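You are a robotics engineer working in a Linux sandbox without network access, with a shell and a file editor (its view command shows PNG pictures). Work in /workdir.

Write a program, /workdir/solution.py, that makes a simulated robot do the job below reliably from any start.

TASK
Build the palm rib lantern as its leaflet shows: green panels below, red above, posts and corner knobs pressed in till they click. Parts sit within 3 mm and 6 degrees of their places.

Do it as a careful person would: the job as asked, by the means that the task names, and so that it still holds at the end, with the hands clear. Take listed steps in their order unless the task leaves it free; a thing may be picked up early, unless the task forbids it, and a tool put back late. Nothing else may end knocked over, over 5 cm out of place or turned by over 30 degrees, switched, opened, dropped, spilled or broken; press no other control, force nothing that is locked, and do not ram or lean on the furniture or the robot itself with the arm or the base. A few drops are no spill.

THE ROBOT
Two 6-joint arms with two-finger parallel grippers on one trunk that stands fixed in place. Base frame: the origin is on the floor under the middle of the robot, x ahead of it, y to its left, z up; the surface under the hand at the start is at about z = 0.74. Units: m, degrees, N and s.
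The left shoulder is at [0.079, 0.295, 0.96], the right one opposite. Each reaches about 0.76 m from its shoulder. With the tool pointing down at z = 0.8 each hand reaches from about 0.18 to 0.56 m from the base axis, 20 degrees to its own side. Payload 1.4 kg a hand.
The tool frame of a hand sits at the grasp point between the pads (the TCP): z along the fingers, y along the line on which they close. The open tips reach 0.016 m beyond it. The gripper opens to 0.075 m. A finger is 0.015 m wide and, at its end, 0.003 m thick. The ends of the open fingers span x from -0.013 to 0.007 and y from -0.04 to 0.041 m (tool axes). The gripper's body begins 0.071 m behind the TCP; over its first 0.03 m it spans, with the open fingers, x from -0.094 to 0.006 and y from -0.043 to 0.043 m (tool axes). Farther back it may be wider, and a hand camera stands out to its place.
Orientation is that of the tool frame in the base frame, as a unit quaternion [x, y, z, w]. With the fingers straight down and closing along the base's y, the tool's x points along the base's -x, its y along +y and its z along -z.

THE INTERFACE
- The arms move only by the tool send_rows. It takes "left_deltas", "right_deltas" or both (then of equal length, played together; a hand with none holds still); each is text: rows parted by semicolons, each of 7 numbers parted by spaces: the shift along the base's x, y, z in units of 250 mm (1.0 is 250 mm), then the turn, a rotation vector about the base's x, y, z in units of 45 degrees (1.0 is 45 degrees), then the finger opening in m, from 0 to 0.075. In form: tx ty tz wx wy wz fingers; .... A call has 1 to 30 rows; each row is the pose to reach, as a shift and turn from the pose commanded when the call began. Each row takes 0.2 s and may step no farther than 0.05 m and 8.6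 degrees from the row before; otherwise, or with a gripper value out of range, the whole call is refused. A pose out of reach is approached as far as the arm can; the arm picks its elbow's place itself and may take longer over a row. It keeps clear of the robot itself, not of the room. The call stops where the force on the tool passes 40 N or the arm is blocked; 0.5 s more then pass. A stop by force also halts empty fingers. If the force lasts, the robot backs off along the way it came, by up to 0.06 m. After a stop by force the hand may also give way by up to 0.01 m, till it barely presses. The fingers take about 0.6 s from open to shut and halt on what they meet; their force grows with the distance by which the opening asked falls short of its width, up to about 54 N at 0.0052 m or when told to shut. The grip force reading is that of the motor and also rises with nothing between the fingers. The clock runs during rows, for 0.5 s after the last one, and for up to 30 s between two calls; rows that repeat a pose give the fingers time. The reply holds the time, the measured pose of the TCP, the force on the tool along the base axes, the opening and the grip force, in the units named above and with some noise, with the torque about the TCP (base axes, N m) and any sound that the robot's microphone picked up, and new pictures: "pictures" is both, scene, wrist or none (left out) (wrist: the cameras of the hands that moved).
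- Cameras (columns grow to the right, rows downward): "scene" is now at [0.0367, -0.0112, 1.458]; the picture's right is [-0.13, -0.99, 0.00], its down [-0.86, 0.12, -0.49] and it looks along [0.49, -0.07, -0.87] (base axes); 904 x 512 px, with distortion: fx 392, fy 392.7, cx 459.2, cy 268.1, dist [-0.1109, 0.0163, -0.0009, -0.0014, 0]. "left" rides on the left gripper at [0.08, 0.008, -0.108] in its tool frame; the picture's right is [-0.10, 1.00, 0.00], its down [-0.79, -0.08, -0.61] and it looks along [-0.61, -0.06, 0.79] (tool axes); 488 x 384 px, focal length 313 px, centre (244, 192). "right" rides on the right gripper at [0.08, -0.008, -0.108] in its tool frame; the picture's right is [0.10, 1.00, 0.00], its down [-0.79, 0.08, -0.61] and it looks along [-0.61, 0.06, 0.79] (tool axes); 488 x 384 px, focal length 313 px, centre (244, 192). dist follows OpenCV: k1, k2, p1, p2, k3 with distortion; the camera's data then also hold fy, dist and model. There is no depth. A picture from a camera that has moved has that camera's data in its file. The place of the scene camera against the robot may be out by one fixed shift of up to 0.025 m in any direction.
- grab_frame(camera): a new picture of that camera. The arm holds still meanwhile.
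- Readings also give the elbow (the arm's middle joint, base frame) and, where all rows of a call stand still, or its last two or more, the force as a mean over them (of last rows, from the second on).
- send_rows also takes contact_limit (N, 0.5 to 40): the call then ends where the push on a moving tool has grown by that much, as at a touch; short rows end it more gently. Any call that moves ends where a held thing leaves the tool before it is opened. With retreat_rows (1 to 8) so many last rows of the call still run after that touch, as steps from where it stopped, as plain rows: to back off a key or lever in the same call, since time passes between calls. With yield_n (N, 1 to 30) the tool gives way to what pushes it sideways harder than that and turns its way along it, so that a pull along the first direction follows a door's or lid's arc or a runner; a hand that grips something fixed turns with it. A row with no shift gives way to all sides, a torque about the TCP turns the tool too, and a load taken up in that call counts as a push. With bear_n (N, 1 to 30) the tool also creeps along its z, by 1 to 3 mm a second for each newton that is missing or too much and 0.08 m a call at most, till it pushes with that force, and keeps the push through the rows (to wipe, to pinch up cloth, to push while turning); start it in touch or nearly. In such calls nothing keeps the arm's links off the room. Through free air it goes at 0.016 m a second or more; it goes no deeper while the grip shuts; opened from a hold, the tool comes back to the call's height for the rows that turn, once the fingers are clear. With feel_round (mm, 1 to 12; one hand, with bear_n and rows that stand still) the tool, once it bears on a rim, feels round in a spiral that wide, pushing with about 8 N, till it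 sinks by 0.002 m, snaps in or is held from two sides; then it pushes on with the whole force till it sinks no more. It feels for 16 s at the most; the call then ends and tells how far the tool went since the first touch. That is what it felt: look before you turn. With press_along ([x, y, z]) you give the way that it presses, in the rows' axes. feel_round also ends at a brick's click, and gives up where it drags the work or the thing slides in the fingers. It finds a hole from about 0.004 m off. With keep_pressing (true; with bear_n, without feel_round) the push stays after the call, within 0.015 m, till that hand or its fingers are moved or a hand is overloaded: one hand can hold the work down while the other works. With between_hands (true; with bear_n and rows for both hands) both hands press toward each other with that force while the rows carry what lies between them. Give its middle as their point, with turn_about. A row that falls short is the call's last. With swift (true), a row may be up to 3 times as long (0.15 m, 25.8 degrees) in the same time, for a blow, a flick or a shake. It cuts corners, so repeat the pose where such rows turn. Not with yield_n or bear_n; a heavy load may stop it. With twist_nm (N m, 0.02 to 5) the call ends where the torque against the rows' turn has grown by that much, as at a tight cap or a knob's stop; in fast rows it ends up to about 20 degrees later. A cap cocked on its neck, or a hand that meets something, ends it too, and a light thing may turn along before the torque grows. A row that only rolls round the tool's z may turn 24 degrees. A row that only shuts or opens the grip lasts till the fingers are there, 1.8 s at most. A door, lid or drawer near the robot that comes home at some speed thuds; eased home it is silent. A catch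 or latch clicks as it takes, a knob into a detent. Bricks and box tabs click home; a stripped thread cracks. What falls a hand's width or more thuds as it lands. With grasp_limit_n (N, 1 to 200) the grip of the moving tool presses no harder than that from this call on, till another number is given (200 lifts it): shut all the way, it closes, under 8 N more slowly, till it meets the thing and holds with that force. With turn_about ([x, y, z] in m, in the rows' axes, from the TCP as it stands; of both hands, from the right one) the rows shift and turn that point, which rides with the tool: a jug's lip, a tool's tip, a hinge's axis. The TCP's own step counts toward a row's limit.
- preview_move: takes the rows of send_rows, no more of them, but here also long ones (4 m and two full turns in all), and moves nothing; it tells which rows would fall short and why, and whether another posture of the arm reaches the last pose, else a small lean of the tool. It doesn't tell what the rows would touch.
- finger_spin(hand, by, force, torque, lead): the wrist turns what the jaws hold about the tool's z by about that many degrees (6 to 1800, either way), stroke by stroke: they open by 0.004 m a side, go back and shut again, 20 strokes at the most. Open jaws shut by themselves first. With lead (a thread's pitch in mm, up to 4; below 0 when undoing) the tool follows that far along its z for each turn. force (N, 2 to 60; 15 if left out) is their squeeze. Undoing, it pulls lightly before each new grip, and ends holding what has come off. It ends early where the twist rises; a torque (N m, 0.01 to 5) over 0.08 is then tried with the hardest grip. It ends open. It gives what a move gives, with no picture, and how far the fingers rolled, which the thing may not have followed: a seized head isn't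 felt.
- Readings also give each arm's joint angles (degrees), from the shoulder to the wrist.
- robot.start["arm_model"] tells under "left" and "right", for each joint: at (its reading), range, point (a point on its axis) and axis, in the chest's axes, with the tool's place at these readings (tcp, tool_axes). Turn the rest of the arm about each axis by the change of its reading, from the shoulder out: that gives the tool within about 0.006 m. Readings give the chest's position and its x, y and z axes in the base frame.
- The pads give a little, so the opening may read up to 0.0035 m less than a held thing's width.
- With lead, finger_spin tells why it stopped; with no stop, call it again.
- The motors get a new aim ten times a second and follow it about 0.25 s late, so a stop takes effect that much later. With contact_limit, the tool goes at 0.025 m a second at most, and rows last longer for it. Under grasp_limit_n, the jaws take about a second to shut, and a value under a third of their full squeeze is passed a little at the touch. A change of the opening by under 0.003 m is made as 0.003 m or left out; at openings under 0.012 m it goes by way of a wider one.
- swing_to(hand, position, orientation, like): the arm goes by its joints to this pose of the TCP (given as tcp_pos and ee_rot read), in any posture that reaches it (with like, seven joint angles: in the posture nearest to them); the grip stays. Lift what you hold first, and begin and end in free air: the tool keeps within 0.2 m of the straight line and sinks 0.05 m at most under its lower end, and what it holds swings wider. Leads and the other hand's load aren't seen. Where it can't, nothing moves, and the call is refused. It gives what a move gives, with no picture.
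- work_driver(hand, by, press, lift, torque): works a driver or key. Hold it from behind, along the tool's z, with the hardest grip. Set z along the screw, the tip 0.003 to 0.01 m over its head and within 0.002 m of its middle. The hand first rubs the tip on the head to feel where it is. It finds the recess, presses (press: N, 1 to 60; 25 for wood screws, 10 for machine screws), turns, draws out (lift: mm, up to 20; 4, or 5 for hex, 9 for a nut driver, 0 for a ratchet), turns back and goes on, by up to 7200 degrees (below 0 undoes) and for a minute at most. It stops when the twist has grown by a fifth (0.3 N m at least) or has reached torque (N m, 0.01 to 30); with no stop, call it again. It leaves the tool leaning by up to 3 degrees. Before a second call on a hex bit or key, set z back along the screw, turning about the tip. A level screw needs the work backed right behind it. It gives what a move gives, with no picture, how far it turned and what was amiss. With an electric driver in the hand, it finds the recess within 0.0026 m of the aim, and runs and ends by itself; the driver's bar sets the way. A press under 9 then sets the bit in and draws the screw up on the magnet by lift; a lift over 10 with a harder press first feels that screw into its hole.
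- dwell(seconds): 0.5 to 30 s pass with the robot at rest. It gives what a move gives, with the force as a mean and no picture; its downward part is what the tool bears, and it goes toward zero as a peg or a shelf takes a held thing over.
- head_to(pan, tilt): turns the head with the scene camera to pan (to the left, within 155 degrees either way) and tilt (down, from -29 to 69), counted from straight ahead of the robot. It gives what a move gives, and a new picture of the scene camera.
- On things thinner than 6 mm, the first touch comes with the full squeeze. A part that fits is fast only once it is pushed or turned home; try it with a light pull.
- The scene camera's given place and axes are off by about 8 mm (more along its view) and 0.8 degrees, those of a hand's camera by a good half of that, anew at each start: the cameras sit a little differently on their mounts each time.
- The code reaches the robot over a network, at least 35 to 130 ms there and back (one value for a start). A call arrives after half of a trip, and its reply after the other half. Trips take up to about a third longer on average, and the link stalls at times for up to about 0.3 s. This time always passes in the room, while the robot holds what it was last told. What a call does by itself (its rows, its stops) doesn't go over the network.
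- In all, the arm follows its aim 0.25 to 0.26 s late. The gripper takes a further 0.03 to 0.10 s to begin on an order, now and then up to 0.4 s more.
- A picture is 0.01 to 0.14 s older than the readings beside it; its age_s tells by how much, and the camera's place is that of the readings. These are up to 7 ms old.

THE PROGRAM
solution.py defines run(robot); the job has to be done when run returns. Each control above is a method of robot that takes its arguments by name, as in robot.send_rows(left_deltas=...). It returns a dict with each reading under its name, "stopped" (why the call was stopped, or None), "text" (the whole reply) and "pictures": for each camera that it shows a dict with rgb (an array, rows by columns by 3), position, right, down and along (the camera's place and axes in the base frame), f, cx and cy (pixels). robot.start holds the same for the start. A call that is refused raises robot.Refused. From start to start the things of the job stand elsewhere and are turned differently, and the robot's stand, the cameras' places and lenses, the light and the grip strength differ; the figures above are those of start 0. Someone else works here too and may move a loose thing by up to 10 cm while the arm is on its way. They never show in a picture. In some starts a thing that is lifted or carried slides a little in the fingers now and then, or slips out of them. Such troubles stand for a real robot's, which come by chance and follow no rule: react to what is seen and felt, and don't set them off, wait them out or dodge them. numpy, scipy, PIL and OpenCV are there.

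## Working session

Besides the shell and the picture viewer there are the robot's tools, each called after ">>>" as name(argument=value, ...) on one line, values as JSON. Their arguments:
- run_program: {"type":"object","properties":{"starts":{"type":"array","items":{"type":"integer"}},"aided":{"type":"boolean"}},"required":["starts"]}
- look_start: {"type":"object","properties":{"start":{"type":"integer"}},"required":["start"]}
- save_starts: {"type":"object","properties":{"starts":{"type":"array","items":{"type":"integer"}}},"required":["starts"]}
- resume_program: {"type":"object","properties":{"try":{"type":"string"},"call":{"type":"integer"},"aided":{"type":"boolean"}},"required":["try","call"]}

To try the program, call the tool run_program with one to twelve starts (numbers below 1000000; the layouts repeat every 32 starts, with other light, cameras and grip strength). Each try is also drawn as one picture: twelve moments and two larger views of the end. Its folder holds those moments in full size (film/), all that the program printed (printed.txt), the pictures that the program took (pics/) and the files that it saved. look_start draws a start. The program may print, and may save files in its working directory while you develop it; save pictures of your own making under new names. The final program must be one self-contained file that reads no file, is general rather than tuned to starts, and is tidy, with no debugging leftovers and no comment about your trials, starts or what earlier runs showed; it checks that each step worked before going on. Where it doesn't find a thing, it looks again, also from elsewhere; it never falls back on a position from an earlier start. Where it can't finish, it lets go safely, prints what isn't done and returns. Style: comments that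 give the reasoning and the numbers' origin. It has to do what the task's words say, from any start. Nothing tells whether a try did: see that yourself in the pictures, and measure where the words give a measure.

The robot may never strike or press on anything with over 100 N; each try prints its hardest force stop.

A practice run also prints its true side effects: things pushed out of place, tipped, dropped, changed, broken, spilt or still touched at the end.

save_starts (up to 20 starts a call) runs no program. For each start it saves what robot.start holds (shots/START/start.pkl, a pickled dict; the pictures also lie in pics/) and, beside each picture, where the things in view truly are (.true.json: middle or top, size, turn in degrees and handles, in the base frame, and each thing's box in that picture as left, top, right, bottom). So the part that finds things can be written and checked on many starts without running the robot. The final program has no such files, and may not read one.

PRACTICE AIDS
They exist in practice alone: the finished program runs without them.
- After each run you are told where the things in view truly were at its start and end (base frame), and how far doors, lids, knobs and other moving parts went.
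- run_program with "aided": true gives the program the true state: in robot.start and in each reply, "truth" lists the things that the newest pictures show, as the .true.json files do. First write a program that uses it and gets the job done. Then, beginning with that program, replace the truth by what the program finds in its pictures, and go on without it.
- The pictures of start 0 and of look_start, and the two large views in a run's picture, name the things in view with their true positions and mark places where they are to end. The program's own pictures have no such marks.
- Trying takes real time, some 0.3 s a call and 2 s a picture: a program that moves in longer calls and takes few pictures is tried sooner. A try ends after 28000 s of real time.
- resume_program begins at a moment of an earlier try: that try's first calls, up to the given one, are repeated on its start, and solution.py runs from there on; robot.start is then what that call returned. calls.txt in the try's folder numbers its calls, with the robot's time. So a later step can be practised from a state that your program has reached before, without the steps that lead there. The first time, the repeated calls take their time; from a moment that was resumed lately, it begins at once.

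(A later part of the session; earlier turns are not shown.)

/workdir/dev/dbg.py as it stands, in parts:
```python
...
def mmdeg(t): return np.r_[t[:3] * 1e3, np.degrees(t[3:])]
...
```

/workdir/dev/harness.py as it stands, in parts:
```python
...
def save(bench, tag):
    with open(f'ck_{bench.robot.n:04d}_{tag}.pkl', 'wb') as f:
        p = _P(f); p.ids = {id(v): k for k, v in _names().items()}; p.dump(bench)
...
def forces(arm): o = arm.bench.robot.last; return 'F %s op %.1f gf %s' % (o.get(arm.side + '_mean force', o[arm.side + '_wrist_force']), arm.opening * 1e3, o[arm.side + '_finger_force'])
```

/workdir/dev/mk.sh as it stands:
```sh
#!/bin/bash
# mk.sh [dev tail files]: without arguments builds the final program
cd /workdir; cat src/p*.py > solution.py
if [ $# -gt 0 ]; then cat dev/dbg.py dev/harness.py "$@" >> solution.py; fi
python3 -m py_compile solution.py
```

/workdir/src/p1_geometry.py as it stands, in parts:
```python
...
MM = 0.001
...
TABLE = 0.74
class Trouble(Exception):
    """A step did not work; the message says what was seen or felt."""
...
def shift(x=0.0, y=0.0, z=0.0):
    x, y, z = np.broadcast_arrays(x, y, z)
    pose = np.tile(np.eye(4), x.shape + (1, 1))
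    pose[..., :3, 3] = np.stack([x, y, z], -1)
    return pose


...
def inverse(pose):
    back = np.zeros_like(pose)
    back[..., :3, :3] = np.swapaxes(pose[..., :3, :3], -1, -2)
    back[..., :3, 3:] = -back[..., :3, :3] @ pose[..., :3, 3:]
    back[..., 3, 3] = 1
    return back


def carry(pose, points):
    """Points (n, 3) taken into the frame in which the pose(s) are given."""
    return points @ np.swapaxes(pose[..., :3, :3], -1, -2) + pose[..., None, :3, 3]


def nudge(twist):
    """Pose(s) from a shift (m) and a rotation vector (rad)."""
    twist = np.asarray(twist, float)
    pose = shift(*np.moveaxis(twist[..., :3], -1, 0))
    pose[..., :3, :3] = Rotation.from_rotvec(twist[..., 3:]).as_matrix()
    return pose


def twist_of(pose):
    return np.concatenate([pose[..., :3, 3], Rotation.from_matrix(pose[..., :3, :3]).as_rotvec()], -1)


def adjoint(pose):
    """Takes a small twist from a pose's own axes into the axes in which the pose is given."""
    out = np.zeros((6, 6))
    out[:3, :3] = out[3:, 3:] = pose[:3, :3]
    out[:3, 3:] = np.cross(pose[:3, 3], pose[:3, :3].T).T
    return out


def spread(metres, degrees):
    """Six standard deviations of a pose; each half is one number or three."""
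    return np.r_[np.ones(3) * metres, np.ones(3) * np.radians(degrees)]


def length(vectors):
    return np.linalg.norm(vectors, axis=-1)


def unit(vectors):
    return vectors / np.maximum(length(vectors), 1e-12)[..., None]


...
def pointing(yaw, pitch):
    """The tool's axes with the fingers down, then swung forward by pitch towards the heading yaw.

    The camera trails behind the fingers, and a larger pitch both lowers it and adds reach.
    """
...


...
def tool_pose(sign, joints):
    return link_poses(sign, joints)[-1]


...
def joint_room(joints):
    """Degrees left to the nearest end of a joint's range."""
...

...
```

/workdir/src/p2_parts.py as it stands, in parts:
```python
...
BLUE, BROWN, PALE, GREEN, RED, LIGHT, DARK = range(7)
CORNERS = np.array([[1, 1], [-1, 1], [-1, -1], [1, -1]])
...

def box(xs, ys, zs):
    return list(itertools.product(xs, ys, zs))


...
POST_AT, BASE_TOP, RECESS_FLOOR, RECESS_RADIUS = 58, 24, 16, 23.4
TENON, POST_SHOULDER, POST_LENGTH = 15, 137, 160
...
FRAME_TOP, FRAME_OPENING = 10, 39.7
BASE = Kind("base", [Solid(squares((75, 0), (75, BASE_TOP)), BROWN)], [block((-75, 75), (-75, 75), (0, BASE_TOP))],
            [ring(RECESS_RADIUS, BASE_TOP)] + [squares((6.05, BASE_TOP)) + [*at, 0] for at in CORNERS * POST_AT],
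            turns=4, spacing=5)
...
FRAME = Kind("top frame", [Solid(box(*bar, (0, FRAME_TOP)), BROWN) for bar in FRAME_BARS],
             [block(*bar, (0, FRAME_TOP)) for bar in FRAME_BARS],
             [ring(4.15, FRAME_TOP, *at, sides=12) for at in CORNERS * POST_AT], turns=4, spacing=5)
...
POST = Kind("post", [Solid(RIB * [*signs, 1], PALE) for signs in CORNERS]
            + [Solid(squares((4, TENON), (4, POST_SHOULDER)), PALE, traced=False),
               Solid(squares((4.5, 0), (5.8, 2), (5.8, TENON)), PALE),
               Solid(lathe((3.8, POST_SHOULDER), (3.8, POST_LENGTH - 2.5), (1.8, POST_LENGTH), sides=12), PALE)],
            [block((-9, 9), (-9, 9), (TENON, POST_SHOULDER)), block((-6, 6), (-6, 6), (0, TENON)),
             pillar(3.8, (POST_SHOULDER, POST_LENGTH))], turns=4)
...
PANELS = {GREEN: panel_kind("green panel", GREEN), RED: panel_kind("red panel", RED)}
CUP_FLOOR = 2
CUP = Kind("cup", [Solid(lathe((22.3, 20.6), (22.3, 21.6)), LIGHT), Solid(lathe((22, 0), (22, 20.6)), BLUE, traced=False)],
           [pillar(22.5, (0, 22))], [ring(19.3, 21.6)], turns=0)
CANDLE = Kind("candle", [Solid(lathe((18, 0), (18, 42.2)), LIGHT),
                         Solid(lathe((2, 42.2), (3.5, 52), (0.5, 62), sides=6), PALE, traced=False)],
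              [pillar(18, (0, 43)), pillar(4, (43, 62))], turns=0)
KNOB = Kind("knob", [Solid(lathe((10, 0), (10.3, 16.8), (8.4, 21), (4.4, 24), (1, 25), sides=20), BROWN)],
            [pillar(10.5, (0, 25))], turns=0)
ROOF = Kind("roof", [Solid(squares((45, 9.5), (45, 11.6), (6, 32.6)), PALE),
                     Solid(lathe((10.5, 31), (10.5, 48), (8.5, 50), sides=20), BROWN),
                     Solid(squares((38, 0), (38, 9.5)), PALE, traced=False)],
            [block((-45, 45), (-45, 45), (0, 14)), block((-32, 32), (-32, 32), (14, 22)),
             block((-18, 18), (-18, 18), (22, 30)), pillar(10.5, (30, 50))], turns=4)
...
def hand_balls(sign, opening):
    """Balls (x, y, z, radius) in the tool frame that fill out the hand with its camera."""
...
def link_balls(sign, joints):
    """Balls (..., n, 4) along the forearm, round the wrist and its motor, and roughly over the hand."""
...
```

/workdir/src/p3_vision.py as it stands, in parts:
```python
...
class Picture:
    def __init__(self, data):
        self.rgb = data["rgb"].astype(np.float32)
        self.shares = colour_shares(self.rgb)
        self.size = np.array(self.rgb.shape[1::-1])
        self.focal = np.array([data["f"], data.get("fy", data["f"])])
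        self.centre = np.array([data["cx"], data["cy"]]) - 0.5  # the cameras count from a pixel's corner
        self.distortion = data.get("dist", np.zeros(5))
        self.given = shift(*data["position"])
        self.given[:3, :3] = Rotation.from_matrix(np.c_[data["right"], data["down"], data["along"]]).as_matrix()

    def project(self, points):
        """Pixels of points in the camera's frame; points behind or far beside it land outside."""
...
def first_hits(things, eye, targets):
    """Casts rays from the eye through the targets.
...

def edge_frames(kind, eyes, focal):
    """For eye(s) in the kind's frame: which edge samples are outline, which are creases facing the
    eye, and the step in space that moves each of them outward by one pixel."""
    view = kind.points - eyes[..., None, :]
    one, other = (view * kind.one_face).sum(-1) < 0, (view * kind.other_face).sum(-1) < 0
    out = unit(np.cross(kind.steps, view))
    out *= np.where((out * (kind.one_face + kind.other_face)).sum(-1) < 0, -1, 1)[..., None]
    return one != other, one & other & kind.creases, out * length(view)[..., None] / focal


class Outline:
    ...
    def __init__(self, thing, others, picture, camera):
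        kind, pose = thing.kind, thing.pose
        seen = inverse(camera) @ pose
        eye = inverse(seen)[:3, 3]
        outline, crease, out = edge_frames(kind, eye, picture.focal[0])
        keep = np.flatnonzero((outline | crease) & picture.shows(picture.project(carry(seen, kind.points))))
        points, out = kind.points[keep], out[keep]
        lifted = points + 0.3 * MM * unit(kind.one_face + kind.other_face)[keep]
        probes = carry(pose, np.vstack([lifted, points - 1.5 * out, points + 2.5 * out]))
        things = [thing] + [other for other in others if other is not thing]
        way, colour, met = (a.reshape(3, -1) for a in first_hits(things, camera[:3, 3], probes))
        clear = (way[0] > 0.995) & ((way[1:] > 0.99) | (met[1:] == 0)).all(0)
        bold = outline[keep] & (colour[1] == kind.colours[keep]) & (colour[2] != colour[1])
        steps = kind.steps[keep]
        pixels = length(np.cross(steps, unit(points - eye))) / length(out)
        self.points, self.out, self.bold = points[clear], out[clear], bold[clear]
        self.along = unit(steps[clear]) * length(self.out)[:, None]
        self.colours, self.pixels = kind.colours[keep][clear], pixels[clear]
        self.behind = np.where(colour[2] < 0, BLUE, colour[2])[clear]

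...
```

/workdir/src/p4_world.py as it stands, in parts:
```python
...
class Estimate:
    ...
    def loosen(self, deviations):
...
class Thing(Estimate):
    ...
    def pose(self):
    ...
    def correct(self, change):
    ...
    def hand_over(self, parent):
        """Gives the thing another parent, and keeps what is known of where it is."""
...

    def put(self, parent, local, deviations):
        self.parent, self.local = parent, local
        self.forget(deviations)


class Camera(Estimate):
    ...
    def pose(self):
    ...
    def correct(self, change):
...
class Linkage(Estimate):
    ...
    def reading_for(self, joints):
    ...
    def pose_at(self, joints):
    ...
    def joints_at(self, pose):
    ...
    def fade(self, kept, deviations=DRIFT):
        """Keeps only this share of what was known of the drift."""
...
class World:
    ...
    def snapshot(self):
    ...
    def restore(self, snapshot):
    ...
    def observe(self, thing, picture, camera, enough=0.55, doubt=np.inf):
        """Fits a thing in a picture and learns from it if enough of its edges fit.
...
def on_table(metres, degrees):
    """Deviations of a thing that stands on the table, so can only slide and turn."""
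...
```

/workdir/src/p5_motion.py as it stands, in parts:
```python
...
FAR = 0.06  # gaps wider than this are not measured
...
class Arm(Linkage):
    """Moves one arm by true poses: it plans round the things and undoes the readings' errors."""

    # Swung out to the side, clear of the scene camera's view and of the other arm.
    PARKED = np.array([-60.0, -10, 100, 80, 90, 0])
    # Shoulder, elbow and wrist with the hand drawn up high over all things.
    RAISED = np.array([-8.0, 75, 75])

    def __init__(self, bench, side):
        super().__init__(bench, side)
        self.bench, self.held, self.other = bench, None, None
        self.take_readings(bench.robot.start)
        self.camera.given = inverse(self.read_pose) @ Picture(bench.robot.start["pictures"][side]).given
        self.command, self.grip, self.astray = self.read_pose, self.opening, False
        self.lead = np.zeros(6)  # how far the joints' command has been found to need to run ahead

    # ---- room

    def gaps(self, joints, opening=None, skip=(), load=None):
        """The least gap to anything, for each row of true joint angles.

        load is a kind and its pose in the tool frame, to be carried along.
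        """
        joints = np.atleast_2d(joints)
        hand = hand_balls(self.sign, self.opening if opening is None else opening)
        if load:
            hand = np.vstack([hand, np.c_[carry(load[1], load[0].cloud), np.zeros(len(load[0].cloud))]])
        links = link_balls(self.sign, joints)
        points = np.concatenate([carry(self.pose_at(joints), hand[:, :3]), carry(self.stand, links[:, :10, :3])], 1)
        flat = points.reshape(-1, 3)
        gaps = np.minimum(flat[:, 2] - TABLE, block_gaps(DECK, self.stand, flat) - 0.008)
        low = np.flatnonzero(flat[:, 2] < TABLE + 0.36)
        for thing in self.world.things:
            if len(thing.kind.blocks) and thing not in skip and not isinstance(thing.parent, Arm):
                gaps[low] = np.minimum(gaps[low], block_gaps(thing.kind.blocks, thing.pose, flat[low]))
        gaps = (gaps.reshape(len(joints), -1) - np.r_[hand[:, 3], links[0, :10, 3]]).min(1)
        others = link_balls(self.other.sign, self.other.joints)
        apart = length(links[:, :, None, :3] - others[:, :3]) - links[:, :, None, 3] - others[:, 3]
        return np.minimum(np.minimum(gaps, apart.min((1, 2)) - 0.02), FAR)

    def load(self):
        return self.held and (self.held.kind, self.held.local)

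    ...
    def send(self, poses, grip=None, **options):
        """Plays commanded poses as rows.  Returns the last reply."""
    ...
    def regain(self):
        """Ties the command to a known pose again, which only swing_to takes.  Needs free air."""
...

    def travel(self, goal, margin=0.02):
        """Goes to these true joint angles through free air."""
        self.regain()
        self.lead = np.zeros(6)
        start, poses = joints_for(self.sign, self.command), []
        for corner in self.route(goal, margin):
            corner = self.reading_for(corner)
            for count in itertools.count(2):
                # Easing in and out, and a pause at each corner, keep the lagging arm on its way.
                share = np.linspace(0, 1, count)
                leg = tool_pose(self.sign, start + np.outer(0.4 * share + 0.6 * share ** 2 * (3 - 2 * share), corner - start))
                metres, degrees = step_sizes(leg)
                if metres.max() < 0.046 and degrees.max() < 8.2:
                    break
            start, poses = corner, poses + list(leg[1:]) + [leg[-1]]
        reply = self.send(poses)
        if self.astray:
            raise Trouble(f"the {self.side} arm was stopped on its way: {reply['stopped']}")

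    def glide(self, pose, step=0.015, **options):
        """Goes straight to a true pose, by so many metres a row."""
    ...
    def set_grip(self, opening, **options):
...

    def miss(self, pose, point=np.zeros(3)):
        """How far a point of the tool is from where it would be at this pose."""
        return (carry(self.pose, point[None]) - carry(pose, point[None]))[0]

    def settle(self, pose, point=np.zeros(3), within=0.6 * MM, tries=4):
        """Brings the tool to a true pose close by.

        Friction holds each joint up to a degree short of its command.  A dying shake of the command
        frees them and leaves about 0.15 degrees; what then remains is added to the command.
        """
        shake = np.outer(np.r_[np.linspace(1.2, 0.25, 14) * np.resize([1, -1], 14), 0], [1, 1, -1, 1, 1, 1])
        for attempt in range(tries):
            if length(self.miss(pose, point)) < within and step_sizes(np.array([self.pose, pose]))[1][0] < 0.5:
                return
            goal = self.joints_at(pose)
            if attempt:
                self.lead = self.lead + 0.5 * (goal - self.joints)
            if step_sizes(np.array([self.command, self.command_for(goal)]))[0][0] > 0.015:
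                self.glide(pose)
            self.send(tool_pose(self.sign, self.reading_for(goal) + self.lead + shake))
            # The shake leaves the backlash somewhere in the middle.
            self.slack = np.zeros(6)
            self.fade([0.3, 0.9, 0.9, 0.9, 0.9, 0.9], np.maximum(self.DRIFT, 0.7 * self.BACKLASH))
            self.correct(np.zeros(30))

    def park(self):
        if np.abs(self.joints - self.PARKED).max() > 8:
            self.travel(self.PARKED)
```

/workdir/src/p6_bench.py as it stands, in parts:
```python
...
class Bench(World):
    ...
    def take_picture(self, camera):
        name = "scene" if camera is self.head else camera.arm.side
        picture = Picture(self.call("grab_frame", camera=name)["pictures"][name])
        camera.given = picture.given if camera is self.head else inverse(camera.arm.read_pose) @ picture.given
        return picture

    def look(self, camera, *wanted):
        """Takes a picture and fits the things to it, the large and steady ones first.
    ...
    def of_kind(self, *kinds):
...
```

```bash
cd /workdir; python3 - <<'EOF'
s=open('src/p3_vision.py').read()
s=s.replace('''        self.given[:3, :3] = Rotation.from_matrix(np.c_[data["right"], data["down"], data["along"]]).as_matrix()
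''','''        self.given[:3, :3] = Rotation.from_matrix(np.c_[data["right"], data["down"], data["along"]]).as_matrix()
        self.blinds = np.zeros((0, 4))  # balls over the arms that stand in the picture
''')
s=s.replace('''def edge_frames(''','''def behind_balls(balls, eye, targets):
    """Whether the way from the eye to each target passes through one of the balls."""
    rays, centres = targets - eye, balls[:, :3] - eye
    nearest = np.clip(rays @ centres.T / (rays ** 2).sum(1)[:, None], 0, 1)
    return (length(nearest[..., None] * rays[:, None] - centres) < balls[:, 3]).any(1)


def edge_frames(''')
s=s.replace('''        bold = outline[keep] &''','''        clear &= ~behind_balls(picture.blinds, camera[:3, 3], probes[:len(keep)])
        bold = outline[keep] &''')
open('src/p3_vision.py','w').write(s)

s=open('src/p4_world.py').read()
s=s.replace('''    def put(self, parent, local, deviations):''','''    def loosen_about(self, frame, deviations):
        """Allows for a further twist, with these deviations in the axes of the given pose."""
        root = adjoint(inverse(self.pose) @ frame) * deviations
        self.world.covariance[self.slots, self.slots] += root @ root.T

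    def put(self, parent, local, deviations):''')
open('src/p4_world.py','w').write(s)

s=open('src/p5_motion.py').read()
s=s.replace('''    def load(self):''','''    def blinds(self):
        """Balls over all of the arm but the fingers, whose shape is known better."""
        hand = hand_balls(self.sign, 0.0)
        hand = np.vstack([hand[hand[:, 3] > 0], np.array(box([-80, -45, -10], [-35, 0, 35], [-88], [25])) * MM])
        links = link_balls(self.sign, self.joints)[:10]
        return np.vstack([np.c_[carry(self.pose, hand[:, :3]), hand[:, 3]], links])

    def load(self):''')
s=s.replace('''    def travel(self, goal, margin=0.02):
        """Goes to these true joint angles through free air."""
        self.regain()
''','''    def travel(self, goal, margin=0.02, grip=None):
        """Goes to these true joint angles through free air."""
        self.regain()
''')
s=s.replace('''        reply = self.send(poses)
        if self.astray:''','''        reply = self.send(poses, grip)
        if self.astray:''')
old=s[s.index("        shake = np.outer(np.r_[np.linspace(1.2"):s.index("        for attempt in range(tries):")]
s=s.replace(old,'''        shake = np.outer(np.repeat(np.linspace(0.7, 0.1, 14) * np.resize([1, -1], 14), 2), self.SHAKE)
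''')
s=s.replace("self.send(tool_pose(self.sign, self.reading_for(goal) + self.lead + shake))","self.send(tool_pose(self.sign, self.reading_for(goal) + self.lead + np.vstack([shake, np.zeros(6)])))")
s=s.replace('''    RAISED = np.array([-8.0, 75, 75])
''','''    RAISED = np.array([-8.0, 75, 75])
    # Shoulder and elbow are shaken against each other, so that the tool itself hardly moves.
    SHAKE = np.array([1, 1, -1, 1, 1, 1])
''')
open('src/p5_motion.py','w').write(s)
s=open('src/p6_bench.py').read()
s=s.replace('''        return picture

    def look''','''        picture.blinds = np.vstack([arm.blinds() for arm in self.arms if arm is not camera.arm])
        return picture

    def look''')
open('src/p6_bench.py','w').write(s)
EOF
cat > src/p7_plans.py <<'EOF'


# ------------------------------------------------------------------------------ choosing a grip

# Only the fingers' last 16 mm close flat on a thing; this is the middle of that patch.
GRIP_POINT = np.array([-1, 0, 8]) * MM
STANDOFF = 0.085  # from this far back the open hand's camera sees a part whole


class Handling:
    """How a kind of part is held and put in; sizes are given in millimetres.

    points: where on the part the pads may close, across its y axis, with the fingers pitched as in
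    pointing(); best_pitch is the pitch that suits its seat.  width lies between the pads, and play
    is how much wider they open.  entry is how far it goes into its seat, and press the force that
    clicks it home.  It may be let go as far over its seat as one of the drops.
    """

    def __init__(self, points, pitches, best_pitch, width, play, entry, squeeze=200, press=0, drops=(0,)):
        rows = np.array([(*point, pitch, rank) for rank, point in enumerate(points) for pitch in pitches], float)
        self.grips = shift(*rows[:, :3].T * MM) @ pointing(0, rows[:, 3]) @ shift(*-GRIP_POINT)
        self.costs = ((rows[:, 3] - best_pitch) / 15) ** 2 + 0.2 * rows[:, 4]
        self.width, self.opening, self.entry = width * MM, (width + play) * MM, entry * MM
        self.squeeze, self.press, self.drops = squeeze, press, np.array(drops) * MM


PANEL_HANDLING = Handling([(0, 0, 53)], range(-10, 61, 5), 22, 6, 16, 0, drops=range(0, 50, 8))
HANDLING = {
    # The base is too wide for the hand, which takes it between the recess and an outer face.
    BASE: Handling([(0, 49.2, 27.5), (0, -49.2, 27.5)], range(0, 41, 5), 12, 51.6, 14, 0),
    CUP: Handling([(0, 0, 20)], range(-10, 66, 5), 12, 44.6, 22, BASE_TOP - RECESS_FLOOR, squeeze=12),
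    CANDLE: Handling([(0, 0, 35)], range(-10, 66, 5), 12, 36, 26, 22 - CUP_FLOOR, squeeze=25),
    POST: Handling([(0, 0, 105), (0, 0, 92), (0, 0, 120)], range(0, 71, 5), 20, 18, 16, TENON, press=45),
    PANELS[GREEN]: PANEL_HANDLING,
    PANELS[RED]: PANEL_HANDLING,
    FRAME: Handling([(0, 57.35, 10.5), (0, -57.35, 10.5)], range(-10, 41, 5), 8, 35.3, 22, POST_LENGTH - POST_SHOULDER),
    KNOB: Handling([(0, 0, 13)], range(-10, 71, 5), 12, 20.6, 22, POST_LENGTH - POST_SHOULDER - FRAME_TOP, press=45),
    ROOF: Handling([(0, 0, 42)], range(-10, 61, 5), 12, 21, 24, 9.5),
}


def spins(kind):
    """The turns that leave a kind of part as it was."""
    return turn("z", np.arange(0, 360, 360 / (kind.turns or 24)))


def backed(tool, distances):
    return tool[..., None, :, :] @ shift(z=-np.asarray(distances))


def raised(tool, heights):
    return shift(z=heights) @ tool[..., None, :, :]


def posture_costs(arm, paths):
    """For paths (..., n, 4, 4) of the tool: small where all joints stay far from their ends."""
    joints = arm.joints_at(paths)
    room = joint_room(joints).min(-1)
    twisted = np.nan_to_num((joints[..., 0, 4] - 90) ** 2 / 50 ** 2 + joints[..., 0, 5] ** 2 / 110 ** 2)
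    return np.where(room > 1, (np.maximum(22 - room, 0) / 10) ** 2 + twisted, np.inf)


def gap_cost(gap):
    """The hand arrives within about 2 mm, so less room than that is no room."""
    return np.inf if gap < 2.5 * MM else (max(0.012 - gap, 0) / 0.006) ** 2


def cheapest(bounds, extra, limit=np.inf):
    """The least of bound + extra(index) over an array of bounds, with its index and extra's result."""
    best = (limit, None, None)
    for flat in np.argsort(bounds, axis=None):
        index = np.unravel_index(flat, bounds.shape)
        if bounds[index] >= best[0] - 0.15:
            break
        cost, result = extra(index, best[0] - bounds[index])
        if bounds[index] + cost < best[0]:
            best = (bounds[index] + cost, index, result)
    return best


def choose(arms, part, seats, entry):
    """The best way to take a part and put it on one of the seats (poses), or None.

    A plan holds the arm, the tool's pose in the part's frame (grip), the index of the seat, the
    part's turn on it, and how high over the seat it is let go.
    """
    handling, turns = HANDLING[part.kind], spins(part.kind)
    takes = part.pose @ turns @ handling.grips[:, None]
    puts = (seats[:, None] @ turns)[None] @ handling.grips[:, None, None]
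    ways_in = backed(takes, np.linspace(0, STANDOFF, 5))
    ways_up = raised(takes, [0.015, 0.035])
    ways_down = raised(puts, np.linspace(0, entry + 0.025, 6))
    take_bounds = np.array([posture_costs(arm, np.concatenate([ways_in, ways_up], -3)) for arm in arms])
    put_bounds = np.array([posture_costs(arm, ways_down) for arm in arms])

    def both_ends(index, limit):
        arm, grip = arms[index[0]], index[1]

        def gap(poses, opening, skip=()):
            joints = arm.joints_at(poses)
            return arm.gaps(joints, opening, skip, alone=True).min() if joint_room(joints).min() > 0 else 0.0

        def take_cost(k, _):
            cost = gap_cost(gap(ways_in[grip][k], handling.opening, [part]))
            return cost + gap_cost(gap(ways_up[grip][k], handling.width, [part])) / 4 if cost < np.inf else cost, None

        def put_cost(k, _):
            best = (np.inf, None)
            for drop in handling.drops:
                if drop / 0.02 < best[0]:
                    tool = shift(z=drop) @ puts[grip][k]
                    path = np.vstack([raised(tool, np.linspace(0, entry + 0.025 - drop, 6)), backed(tool, [0.02, 0.04])])
                    best = min(best, (drop / 0.02 + gap_cost(gap(path, handling.width + 8 * MM, [part])), drop))
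            return best

        take, spin, _ = cheapest(take_bounds[index], take_cost, limit + take_bounds[index].min())
        if spin is None:
            return np.inf, None
        put, where, drop = cheapest(put_bounds[index], put_cost, limit + put_bounds[index].min())
        if where is None:
            return np.inf, None
        plan = SimpleNamespace(arm=arm, grip=turns[spin] @ handling.grips[grip], seat=where[0],
                               turn=turns[where[1]] @ inverse(turns[spin]), drop=drop)
        return take + put - take_bounds[index].min() - put_bounds[index].min(), plan

    cost, _, plan = cheapest(handling.costs + take_bounds.min(2) + put_bounds.min((2, 3)), both_ends)
    if plan:
        plan.cost = cost
    return plan
EOF
python3 - <<'EOF'
s=open('/workdir/src/p5_motion.py').read()
s=s.replace('''    def gaps(self, joints, opening=None, skip=(), load=None):
        """The least gap to anything, for each row of true joint angles.

        load is a kind and its pose in the tool frame, to be carried along.
        """''','''    def gaps(self, joints, opening=None, skip=(), load=None, alone=False):
        """The least gap to anything, for each row of true joint angles.

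        load is a kind and its pose in the tool frame, to be carried along; alone leaves out the other arm.
        """''')
s=s.replace('''            if len(thing.kind.blocks) and thing not in skip and not isinstance(thing.parent, Arm):''','''            if len(thing.kind.blocks) and thing not in skip and thing is not self.held:''')
s=s.replace('''        others = link_balls(self.other.sign''','''        if alone:
            return np.minimum(gaps, FAR)
        others = link_balls(self.other.sign''')
open('/workdir/src/p5_motion.py','w').write(s)
EOF
cat /tmp/tab.py; cat > /tmp/c1.py <<'EOF'
exec(open('/workdir/dev/replay.py').read())
b=load('/workdir/runs/014_start0/ck_0039_cal.pkl',Fake)
base=b.of_kind(BASE)[0]
def show(p): 
    if not p: return None
    g=p.grip; return '%s cost %.1f pitch %.0f at %s seat %d drop %.0f'%(p.arm.side,p.cost,np.degrees(np.arccos(-g[2,2])),(carry(g,GRIP_POINT[None])[0]*1e3).round(),p.seat,p.drop*1e3)
t0=time.time(); print(show(choose(b.arms,base,shift(.36,.05,TABLE)[None],0)),time.time()-t0)
base.local=shift(.36,.05,TABLE)
for t in b.parts:
    if t.kind in (POST,KNOB):
        t0=time.time(); print(where(t),show(choose(b.arms,t,base.pose@shift(*(CORNERS*.058).T,.009 if t.kind is POST else .156),.015)),time.time()-t0)
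EOF
python3 /tmp/c1.py
```

```text
import json,glob,pickle
for s in range(32):
    th={}
    for f in glob.glob(f'shots/{s}/pics/*.true.json'):
        for t in json.load(open(f))['things']:
            th[(t['name'],tuple(t['centre']))]=t
    st=pickle.load(open(f'shots/{s}/start.pkl','rb'))
    print('==',s,st['chest position'],st['left_tcp_pos'],st['right_tcp_pos'],st['head pan, tilt'])
    by={}
    for (n,c),t in sorted(th.items()):
        by.setdefault(n,[]).append((c[0],c[1],t['yaw']))
    for n,v in by.items(): print('   ',n,v)
left cost 0.2 pitch 15 at [ 0. 49. 28.] seat 0 drop 0 0.024263381958007812
post [544.9 -90.2 749. ] yaw -1.0 tilt 0.1 right cost 0.5 pitch 25 at [  0.   0. 105.] seat 1 drop 0 0.056661367416381836
post [ 544.1 -140.2  749.1] yaw -1.0 tilt 0.0 right cost 0.5 pitch 25 at [  0.   0. 105.] seat 1 drop 0 0.05862689018249512
post [ 543.2 -190.2  749.1] yaw -1.0 tilt 0.0 right cost 0.5 pitch 25 at [  0.   0. 105.] seat 1 drop 0 0.05720376968383789
post [ 542.4 -240.2  749.1] yaw -1.0 tilt 0.0 right cost 0.4 pitch 25 at [  0.   0. 105.] seat 1 drop 0 0.07049250602722168
knob [ 317.3 -150.   740. ] yaw 0.0 tilt 0.0 right cost 1.9 pitch 10 at [ 0.  0. 13.] seat 2 drop 0 1.2779932022094727
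knob [ 446.2 -254.4  740. ] yaw -0.0 tilt 0.0 right cost 2.2 pitch 15 at [ 0.  0. 13.] seat 2 drop 0 0.7617030143737793
knob [ 253.6 -147.6  740. ] yaw 0.0 tilt 0.0 left cost 1.9 pitch 10 at [ 0.  0. 13.] seat 1 drop 0 1.2265591621398926
knob [ 653.4 -149.2  740. ] yaw 0.0 tilt 0.0 None 1.244391918182373
```

```bash
cd /workdir; cat > src/p8_skills.py <<'EOF'


# ------------------------------------------------------------------------- taking and putting

class Worker(Bench):
    """Takes parts and puts them in their seats."""

    def sight(self, camera, thing):
        """Looks at a thing that must be in view, and allows for a small push that it may have had."""
        share, = self.look(camera, thing)
        if share is not None and share < 0.55:
            before = self.snapshot()
            thing.loosen_about(shift(*thing.pose[:3, 3]), on_table(0.012, 8))
            share = self.observe(thing, self.picture, camera, enough=0.7)
            if (share or 0) < 0.7:
                self.restore(before)
                raise Trouble(f"the {thing.kind.name} is not where it was")

    def approach(self, arm, part, grip):
        """Brings the open hand round the part, looking on the way."""
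        handling = HANDLING[part.kind]
        arm.travel(arm.joints_at(backed(part.pose @ grip, [STANDOFF])[0]), grip=handling.opening)
        for distance in (0.03, 0):
            self.sight(arm.camera, part)
            arm.glide(backed(part.pose @ grip, [distance])[0])
        self.sight(arm.camera, part)
        arm.settle(part.pose @ grip, GRIP_POINT, within=1.2 * MM, tries=2)

    def seize(self, arm, part, grip):
        """Shuts the hand on the part, which from then on rides with it."""
        handling = HANDLING[part.kind]
        arm.set_grip(0, grasp_limit_n=handling.squeeze)
        self.check_hold(arm, part)
        # The pads centre the part and square it up; its place between them stays as it was.
        off = twist_of(inverse(shift(*GRIP_POINT)) @ inverse(arm.pose) @ part.pose @ grip @ shift(*GRIP_POINT))
        local = shift(*GRIP_POINT) @ nudge(off * [1, 0, 1, 0, 1, 0]) @ shift(*-GRIP_POINT) @ inverse(grip)
        part.put(arm, local, np.zeros(6))
        part.loosen_about(arm.pose @ shift(*GRIP_POINT), spread([1 * MM, 0.4 * MM, 1 * MM], [1, 1.5, 1]))
        arm.held = part

    def check_hold(self, arm, part):
        # The pads give, so the opening reads up to 3.5 mm under the width.
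        if not -4.5 * MM < arm.opening - HANDLING[part.kind].width < 2 * MM:
            raise Trouble(f"the fingers stand {arm.opening / MM:.0f} mm apart, so do not hold the {part.kind.name}")
EOF
cat > dev/x3.py <<'EOF'
def run(robot):
    b = load('/workdir/runs/014_start0/ck_0039_cal.pkl', robot); b.__class__ = Worker
    base = b.of_kind(BASE)[0]; goal = shift(.36, .07, TABLE)
    p = choose(b.arms, base, goal[None], 0); a = p.arm; a.other.park()
    b.approach(a, base, p.grip); print(mmdeg(twist_of(inverse(base.pose @ p.grip) @ a.pose)))
    b.seize(a, base, p.grip); print(forces(a)); b.look(a.camera, base)
    a.glide(shift(z=.001) @ goal @ p.turn @ inverse(base.local), step=.008); print(forces(a)); b.look(a.camera, base); print(where(base))
    base.hand_over(None); a.held = None; a.set_grip(.066); a.glide(backed(a.pose, [STANDOFF])[0])
    base.loosen_about(base.pose, spread(.002, 2)); b.look(a.camera, base); print(where(base))
    a.park(); save(b, 'drag')
EOF
dev/mk.sh dev/x3.py
```

```text
(no output)
```

>>> resume_program(try="014_start0", call=39)

```text
start 0: the program crashed; ended at 111 s after 2 calls; force stops 0; side effects: none; picture: runs/017_start0/film.png
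truly, at the start (base frame, m): lantern base middle [0.534, 0.07, 0.752], turned 92.0 degrees; candle cup middle [0.294, 0.237, 0.751], turned 137.0 degrees; battery candle middle [0.288, 0.161, 0.771], turned -117.0 degrees; green woven panel middle [0.385, 0.419, 0.776], turned -90.0 degrees; green woven panel middle [0.435, 0.291, 0.776], turned -90.0 degrees; green woven panel middle [0.535, 0.419, 0.776], turned -90.0 degrees; green woven panel middle [0.485, 0.291, 0.776], turned -90.0 degrees; red woven panel middle [0.435, 0.419, 0.776], turned -90.0 degrees; red woven panel middle [0.385, 0.291, 0.776], turned -90.0 degrees; red woven panel middle [0.485, 0.419, 0.776], turned -90.0 degrees; red woven panel middle [0.535, 0.291, 0.776], turned -90.0 degrees; top frame middle [0.416, -0.385, 0.745], turned -151.0 degrees; lantern roof middle [0.38, -0.051, 0.765], turned -97.0 degrees; grooved post middle [0.55, -0.085, 0.829], turned -90.0 degrees; corner knob middle [0.324, -0.148, 0.752], turned -127.0 degrees; grooved post middle [0.55, -0.135, 0.829], turned -90.0 degrees
truly, at the end (base frame, m): lantern base middle [0.534, 0.07, 0.752], turned 92.0 degrees; candle cup middle [0.294, 0.237, 0.751], turned 137.0 degrees; battery candle middle [0.288, 0.161, 0.771], turned -117.0 degrees; green woven panel middle [0.385, 0.419, 0.776], turned -90.0 degrees; green woven panel middle [0.435, 0.291, 0.776], turned -90.0 degrees; green woven panel middle [0.485, 0.291, 0.776], turned -90.0 degrees; red woven panel middle [0.385, 0.291, 0.776], turned -90.0 degrees; red woven panel middle [0.535, 0.291, 0.776], turned -90.0 degrees; top frame middle [0.416, -0.385, 0.745], turned -151.0 degrees; lantern roof middle [0.38, -0.051, 0.765], turned -97.0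 degrees; grooved post middle [0.55, -0.085, 0.829], turned -90.0 degrees; corner knob middle [0.324, -0.148, 0.752], turned -127.0 degrees; grooved post middle [0.55, -0.135, 0.829], turned -90.0 degrees; corner knob middle [0.454, -0.25, 0.752], turned 172.0 degrees; grooved post middle [0.55, -0.185, 0.829], turned -90.0 degrees; corner knob middle [0.26, -0.147, 0.752], turned -133.0 degrees
Traceback (most recent call last):
  File "solution.py", line 1549, in run
    b.approach(a, base, p.grip); print(mmdeg(twist_of(inverse(base.pose @ p.grip) @ a.pose)))
    ~~~~~~~~~~^^^^^^^^^^^^^^^^^
  File "solution.py", line 1452, in approach
    self.sight(arm.camera, part)
    ~~~~~~~~~~^^^^^^^^^^^^^^^^^^
  File "solution.py", line 1438, in sight
    share, = self.look(camera, thing)
             ~~~~~~~~~^^^^^^^^^^^^^^^
  File "solution.py", line 1538, in _spy_look
    r = _look(self, camera, *wanted); n = self.robot.n
  File "solution.py", line 1183, in look
    self.picture = self.take_picture(camera)
                   ~~~~~~~~~~~~~~~~~^^^^^^^^
  File "solution.py", line 1175, in take_picture
    picture.blinds = np.vstack([arm.blinds() for arm in self.arms if arm is not camera.arm])
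                                ~~~~~~~~~~^^
  File "solution.py", line 1006, in blinds
    hand = np.vstack([hand[hand[:, 3] > 0], np.array(box([-80, -45, -10], [-35, 0, 35], [-88], [25])) * MM])
                                                     ~~~^^^^^^^^^^^^^^^^^^^^^^^^^^^^^^^^^^^^^^^^^^^^
TypeError: box() takes 3 positional arguments but 4 were given
```

```bash
cd /workdir; python3 - <<'EOF'
s=open('src/p2_parts.py').read()
s=s.replace('''def box(xs, ys, zs):
    return list(itertools.product(xs, ys, zs))''','''def box(*ranges):
    return list(itertools.product(*ranges))''')
open('src/p2_parts.py','w').write(s)
EOF
dev/mk.sh dev/x3.py
```

```text
(no output)
```

>>> resume_program(try="014_start0", call=39)

```text
start 0: the program ran to its end; ended at 135 s after 15 calls; force stops 0; side effects: none; picture: runs/018_start0/film.png
truly, at the start (base frame, m): lantern base middle [0.534, 0.07, 0.752], turned 92.0 degrees; candle cup middle [0.294, 0.237, 0.751], turned 137.0 degrees; battery candle middle [0.288, 0.161, 0.771], turned -117.0 degrees; green woven panel middle [0.385, 0.419, 0.776], turned -90.0 degrees; green woven panel middle [0.435, 0.291, 0.776], turned -90.0 degrees; green woven panel middle [0.535, 0.419, 0.776], turned -90.0 degrees; green woven panel middle [0.485, 0.291, 0.776], turned -90.0 degrees; red woven panel middle [0.435, 0.419, 0.776], turned -90.0 degrees; red woven panel middle [0.385, 0.291, 0.776], turned -90.0 degrees; red woven panel middle [0.485, 0.419, 0.776], turned -90.0 degrees; red woven panel middle [0.535, 0.291, 0.776], turned -90.0 degrees; top frame middle [0.416, -0.385, 0.745], turned -151.0 degrees; lantern roof middle [0.38, -0.051, 0.765], turned -97.0 degrees; grooved post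 middle [0.55, -0.085, 0.829], turned -90.0 degrees; corner knob middle [0.324, -0.148, 0.752], turned -127.0 degrees; grooved post middle [0.55, -0.135, 0.829], turned -90.0 degrees
truly, at the end (base frame, m): lantern base middle [0.37, 0.075, 0.752], turned 92.0 degrees; candle cup middle [0.294, 0.237, 0.751], turned 137.0 degrees; battery candle middle [0.284, 0.163, 0.771], turned -120.0 degrees; green woven panel middle [0.385, 0.419, 0.776], turned -90.0 degrees; green woven panel middle [0.435, 0.291, 0.776], turned -90.0 degrees; green woven panel middle [0.535, 0.419, 0.776], turned -90.0 degrees; green woven panel middle [0.485, 0.291, 0.776], turned -90.0 degrees; red woven panel middle [0.435, 0.419, 0.776], turned -90.0 degrees; red woven panel middle [0.385, 0.291, 0.776], turned -90.0 degrees; red woven panel middle [0.485, 0.419, 0.776], turned -90.0 degrees; red woven panel middle [0.535, 0.291, 0.776], turned -90.0 degrees; top frame middle [0.416, -0.385, 0.745], turned -151.0 degrees; lantern roof middle [0.379, -0.052, 0.765], turned -95.0 degrees; grooved post middle [0.55, -0.085, 0.829], turned -90.0 degrees; corner knob middle [0.324, -0.148, 0.752], turned -127.0 degrees; grooved post middle [0.55, -0.135, 0.829], turned -90.0 degrees
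  look #41 left | base 1.0 [-1.6 -0.1 -0.6  0.1  0.2 -0.1]
  look #43 left | base 1.0 [ 0.2  0.4  0.3  0.  -0.   0.1]
  look #45 left | base 1.0 [-0.4  0.1 -0.1  0.   0.  -0. ]
[ 0.43  0.11 -0.97 -0.19  0.03 -0.15]
F [-0.29, 0.02, 0.61] op 50.9 gf 54.3
  look #48 left | base 1.0 [-0.9 -0.2 -0.  -0.1  0.  -0.1]
F [2.3, -0.8, -0.8] op 50.9 gf 54.2
  look #50 left | base 0.62 [ 0.4  0.2  0.3  0.1 -0.1  0.1]
base [365.1  74.3 738.2] yaw 0.8 tilt 1.1
  look #53 left | base 1.0 [ 1.6 -0.4  2.5 -0.9  0.8  0.3]
base [366.4  74.  740.3] yaw 1.1 tilt 0.2
```

```bash
cd /workdir; python3 - <<'EOF'
s=open('src/p5_motion.py').read()
s=s.replace('''    def gaps(self, joints, opening=None, skip=(), load=None, alone=False):
        """The least gap to anything, for each row of true joint angles.

        load is a kind and its pose in the tool frame, to be carried along; alone leaves out the other arm.
        """''','''    def gaps(self, joints, opening=None, skip=(), load=None, others=None):
        """The least gap to anything, for each row of true joint angles.

        load is a kind and its pose in the tool frame, to be carried along.  others are the postures
        of the other arm to allow for, if not the present one.
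        """''')
s=s.replace('''        if alone:
            return np.minimum(gaps, FAR)
        others = link_balls(self.other.sign, self.other.joints)
''','''        others = link_balls(self.other.sign, self.other.joints if others is None else others).reshape(-1, 4)
''')
old=s[s.index("    def miss(self"):s.index("    def park(self")]
new='''    def miss(self, pose, points):
        """How far points of the tool are from where they would be at this pose; height counts less."""
        return length((carry(self.pose, points) - carry(pose, points)) * [1, 1, 0.4]).max()

    def shiver(self, poses, amplitudes, **options):
        """Goes along true poses with the joints' commands shaken to and fro by so many degrees.

        Friction holds each joint up to 0.6 degrees short of its command.  A shake of that size frees
        them all and hardly shows at the tool.
        """
        joints = self.joints_at(poses)
        if joint_room(joints).min() < -5:
            raise Trouble(f"out of the {self.side} arm's reach")
        shake = np.outer(amplitudes * np.resize([1, 1, -1, -1], len(poses)), self.SHAKE)
        joints = joints + self.reading_for(joints[-1]) - joints[-1] + self.lead
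        reply = self.send(tool_pose(self.sign, np.vstack([joints + shake, joints[-1]])), **options)
        # The shake leaves the backlash somewhere in the middle.
        self.slack = np.zeros(6)
        self.fade([0.3, 0.9, 0.9, 0.9, 0.9, 0.9], np.maximum(self.DRIFT, 0.7 * self.BACKLASH))
        self.correct(np.zeros(30))
        return reply

    def settle(self, pose, points, within, tries=4):
        """Brings the tool to a true pose close by.  Every move ends with a chance error of about half
        a millimetre, so only a part of what a dying shake leaves is added to the next command."""
        for attempt in range(tries):
            if self.miss(pose, points) < within:
                return
            if attempt:
                self.lead = self.lead + 0.4 * (self.joints_at(pose) - self.joints)
            elif self.miss(pose, points) > 0.006:
                self.glide(pose)
            self.shiver(np.array([pose] * 28), np.linspace(0.7, 0.1, 28))

'''
s=s.replace(old,new)
open('src/p5_motion.py','w').write(s)
s=open('src/p7_plans.py').read()
s=s.replace("alone=True","others=arm.PARKED")
open('src/p7_plans.py','w').write(s)
s=open('src/p8_skills.py').read()
s=s.replace("arm.settle(part.pose @ grip, GRIP_POINT, within=1.2 * MM, tries=2)","arm.settle(part.pose @ grip, GRIP_POINT[None], 1.2 * MM, tries=2)")
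s+='''
    def lift(self, arm, part):
        arm.glide(shift(z=0.035) @ arm.pose, step=0.006)
        self.check_hold(arm, part)

    def best_view(self, arm, marks, avoid=None, others=None):
        """True joint angles from which the arm's camera sees most of the marks (points), or None.

        avoid is another camera's place: the two should look across each other's line of sight.
        """
        target = marks.mean(0)
        views = self.views(arm, target, (0.19, 0.3), 600)
        eyes = (arm.pose_at(views) @ arm.camera.given)[:, :3, 3]
        sights = unit(eyes - target)
        costs = length(eyes - target) / 0.1 + np.maximum(25 - joint_room(views), 0) / 20 + 2 * sights[:, 2] ** 2
        if avoid is not None:
            costs += 4 * (sights @ unit(avoid - target)) ** 2
        things, blinds = [thing for thing in self.things if thing.parent is not arm], arm.other.blinds()

        def hindrance(index, limit):
            hidden = (first_hits(things, eyes[index], marks)[0] < 0.96) | behind_balls(blinds, eyes[index], marks)
            if 6 * hidden.mean() > limit or arm.gaps(views[index], 0.075, others=others)[0] < 0.025:
                return np.inf, None
            return 6 * hidden.mean(), views[index]

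        return cheapest(costs, hindrance)[2]

    def over(self, part, seat, height):
        """The tool's pose that holds the part so high over its seat on the base."""
        return shift(z=height) @ self.base.pose @ seat @ inverse(part.local)

    def off_seat(self, part, seat):
        return twist_of(inverse(self.base.pose @ seat) @ part.pose)

    def measure_held(self, arm, part, cameras):
        """Looks at the part in the hand, where it may have slid and swung between the pads."""
        self.check_hold(arm, part)
        part.loosen_about(arm.pose @ shift(*GRIP_POINT), spread([1.5 * MM, 0.1 * MM, 1.5 * MM], [0.3, 1.5, 0.3]))
        for camera in cameras:
            self.look(camera, self.base, part)

    def hover(self, arm, part, seat, entry):
        """Brings the part to just over where it first meets its seat, with both cameras on it."""
        arm.travel(arm.joints_at(self.over(part, seat, entry + 0.025)))
        way = arm.joints_at(raised(self.over(part, seat, 0), np.linspace(0, entry + 0.025, 4)))
        foot = part.kind.cloud[part.kind.cloud[:, 2] < 0.02]
        marks = carry(part.pose, foot[::len(foot) // 12])
        view = self.best_view(arm.other, np.vstack([marks, marks - 0.02 * Z]), arm.camera.pose[:3, 3], way)
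        cameras = [arm.camera]
        if view is not None:
            arm.other.travel(view, grip=0.075)
            cameras.insert(0, arm.other.camera)
        self.measure_held(arm, part, cameras)
        arm.settle(self.over(part, seat, entry + 4 * MM), carry(part.local, foot), 1.5 * MM)
        self.measure_held(arm, part, cameras)
        arm.settle(self.over(part, seat, entry + 3 * MM), carry(part.local, foot), 0.6 * MM)
        return cameras

    def lower(self, arm, part, seat, height, step=1 * MM):
        """Lets the part down to a height over its seat; returns the height that it has got to."""
        start = self.off_seat(part, seat)[2]
        heights = np.linspace(start, height, 5 + int((start - height) / step))
        arm.shiver(raised(self.over(part, seat, 0), np.r_[heights, [height] * 4]), 0.45)
        return self.off_seat(part, seat)[2]

    def release(self, arm, part, seat):
        """Opens the hand, draws it back and takes the part for standing near its seat."""
        arm.set_grip(HANDLING[part.kind].width + 8 * MM)
        arm.held = None
        part.put(self.base, seat, spread(1 * MM, 1))
        arm.glide(backed(arm.pose, [0.04])[0], step=0.008)
'''
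open('src/p8_skills.py','w').write(s)
EOF
cat > dev/x3.py <<'EOF'
def run(robot):
    b = load('/workdir/runs/018_start0/ck_0054_drag.pkl', robot); b.__class__ = Worker
    b.base = b.of_kind(BASE)[0]
    for t in b.of_kind(CANDLE, ROOF): t.loosen_about(t.pose, on_table(.004, 3))
    b.look(b.head, *b.of_kind(CANDLE, ROOF))
    for kind, seat in ((CUP, shift(z=RECESS_FLOOR * MM)), (CANDLE, shift(z=(RECESS_FLOOR + CUP_FLOOR) * MM))):
        part = b.of_kind(kind)[0]; entry = HANDLING[kind].entry
        p = choose(b.arms, part, (b.base.pose @ seat)[None], entry); a = p.arm; a.other.park(); print(a.side, p.cost); seat = seat @ p.turn
        b.approach(a, part, p.grip); print(mmdeg(twist_of(inverse(part.pose @ p.grip) @ a.pose)))
        b.seize(a, part, p.grip); print(forces(a)); b.lift(a, part)
        cams = b.hover(a, part, seat, entry); print('hover', mmdeg(b.off_seat(part, seat)))
        for h in (entry - .005, -.003, -.006):
            b.lower(a, part, seat, h); print('low', h, mmdeg(b.off_seat(part, seat)), forces(a))
        b.release(a, part, seat); part.loosen(spread([0, 0, .003], 0))
        for c in cams: b.look(c, b.base, part)
        print('end', mmdeg(b.off_seat(part, seat)))
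        a.other.park(); a.park()
    save(b, 'candle')
EOF
ls runs/018_start0/ck*; dev/mk.sh dev/x3.py
```

```text
runs/018_start0/ck_0040_look.pkl
runs/018_start0/ck_0042_look.pkl
runs/018_start0/ck_0044_look.pkl
runs/018_start0/ck_0047_look.pkl
runs/018_start0/ck_0049_look.pkl
runs/018_start0/ck_0052_look.pkl
runs/018_start0/ck_0054_drag.pkl
```

>>> resume_program(try="018_start0", call=15)

```text
start 0: the program crashed; ended at 49 s after 1 calls; force stops 0; side effects: none; picture: runs/019_start0/film.png
truly, at the start (base frame, m): lantern base middle [0.534, 0.07, 0.752], turned 92.0 degrees; candle cup middle [0.294, 0.237, 0.751], turned 137.0 degrees; battery candle middle [0.288, 0.161, 0.771], turned -117.0 degrees; green woven panel middle [0.385, 0.419, 0.776], turned -90.0 degrees; green woven panel middle [0.435, 0.291, 0.776], turned -90.0 degrees; green woven panel middle [0.535, 0.419, 0.776], turned -90.0 degrees; green woven panel middle [0.485, 0.291, 0.776], turned -90.0 degrees; red woven panel middle [0.435, 0.419, 0.776], turned -90.0 degrees; red woven panel middle [0.385, 0.291, 0.776], turned -90.0 degrees; red woven panel middle [0.485, 0.419, 0.776], turned -90.0 degrees; red woven panel middle [0.535, 0.291, 0.776], turned -90.0 degrees; top frame middle [0.416, -0.385, 0.745], turned -151.0 degrees; lantern roof middle [0.38, -0.051, 0.765], turned -97.0 degrees; grooved post middle [0.55, -0.085, 0.829], turned -90.0 degrees; corner knob middle [0.324, -0.148, 0.752], turned -127.0 degrees; grooved post middle [0.55, -0.135, 0.829], turned -90.0 degrees
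truly, at the end (base frame, m): lantern base middle [0.534, 0.07, 0.752], turned 92.0 degrees; candle cup middle [0.294, 0.237, 0.751], turned 137.0 degrees; battery candle middle [0.288, 0.161, 0.771], turned -117.0 degrees; green woven panel middle [0.385, 0.419, 0.776], turned -90.0 degrees; green woven panel middle [0.435, 0.291, 0.776], turned -90.0 degrees; green woven panel middle [0.535, 0.419, 0.776], turned -90.0 degrees; green woven panel middle [0.485, 0.291, 0.776], turned -90.0 degrees; red woven panel middle [0.435, 0.419, 0.776], turned -90.0 degrees; red woven panel middle [0.385, 0.291, 0.776], turned -90.0 degrees; red woven panel middle [0.485, 0.419, 0.776], turned -90.0 degrees; red woven panel middle [0.535, 0.291, 0.776], turned -90.0 degrees; top frame middle [0.416, -0.385, 0.745], turned -151.0 degrees; lantern roof middle [0.38, -0.051, 0.765], turned -97.0 degrees; grooved post middle [0.55, -0.085, 0.829], turned -90.0 degrees; corner knob middle [0.324, -0.148, 0.752], turned -127.0 degrees; grooved post middle [0.55, -0.135, 0.829], turned -90.0 degrees
  look #55 scene | roof 0.88 [-0.1 -0.2  0.   0.  -0.   0. ] | candle 0.97 [-0.1 -0.   0.  -0.   0.  -0. ]
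Traceback (most recent call last):
  File "solution.py", line 1631, in run
    p = choose(b.arms, part, (b.base.pose @ seat)[None], entry); a = p.arm; a.other.park(); print(a.side, p.cost); seat = seat @ p.turn
  File "solution.py", line 1433, in choose
    cost, _, plan = cheapest(handling.costs + take_bounds.min(2) + put_bounds.min((2, 3)), both_ends)
                    ~~~~~~~~^^^^^^^^^^^^^^^^^^^^^^^^^^^^^^^^^^^^^^^^^^^^^^^^^^^^^^^^^^^^^^^^^^^^^^^^^
  File "solution.py", line 1382, in cheapest
    cost, result = extra(index, best[0] - bounds[index])
                   ~~~~~^^^^^^^^^^^^^^^^^^^^^^^^^^^^^^^^
  File "solution.py", line 1426, in both_ends
    put, where, drop = cheapest(put_bounds[index], put_cost, limit + put_bounds[index].min())
                       ~~~~~~~~^^^^^^^^^^^^^^^^^^^^^^^^^^^^^^^^^^^^^^^^^^^^^^^^^^^^^^^^^^^^^^
  File "solution.py", line 1382, in cheapest
    cost, result = extra(index, best[0] - bounds[index])
                   ~~~~~^^^^^^^^^^^^^^^^^^^^^^^^^^^^^^^^
  File "solution.py", line 1420, in put_cost
    best = min(best, (drop / 0.02 + gap_cost(gap(path, handling.width + 8 * MM, [part])), drop))
TypeError: '<' not supported between instances of 'float' and 'NoneType'
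```

```bash
cd /workdir; tail -3 runs/018_start0/calls.txt; sed -i 's/            best = (np.inf, None)$/            best = (np.inf, 0.0)/' src/p7_plans.py; dev/mk.sh dev/x3.py
```

```text
52 131.1 s send_rows
53 131.2 s grab_frame
54 135.4 s send_rows
```

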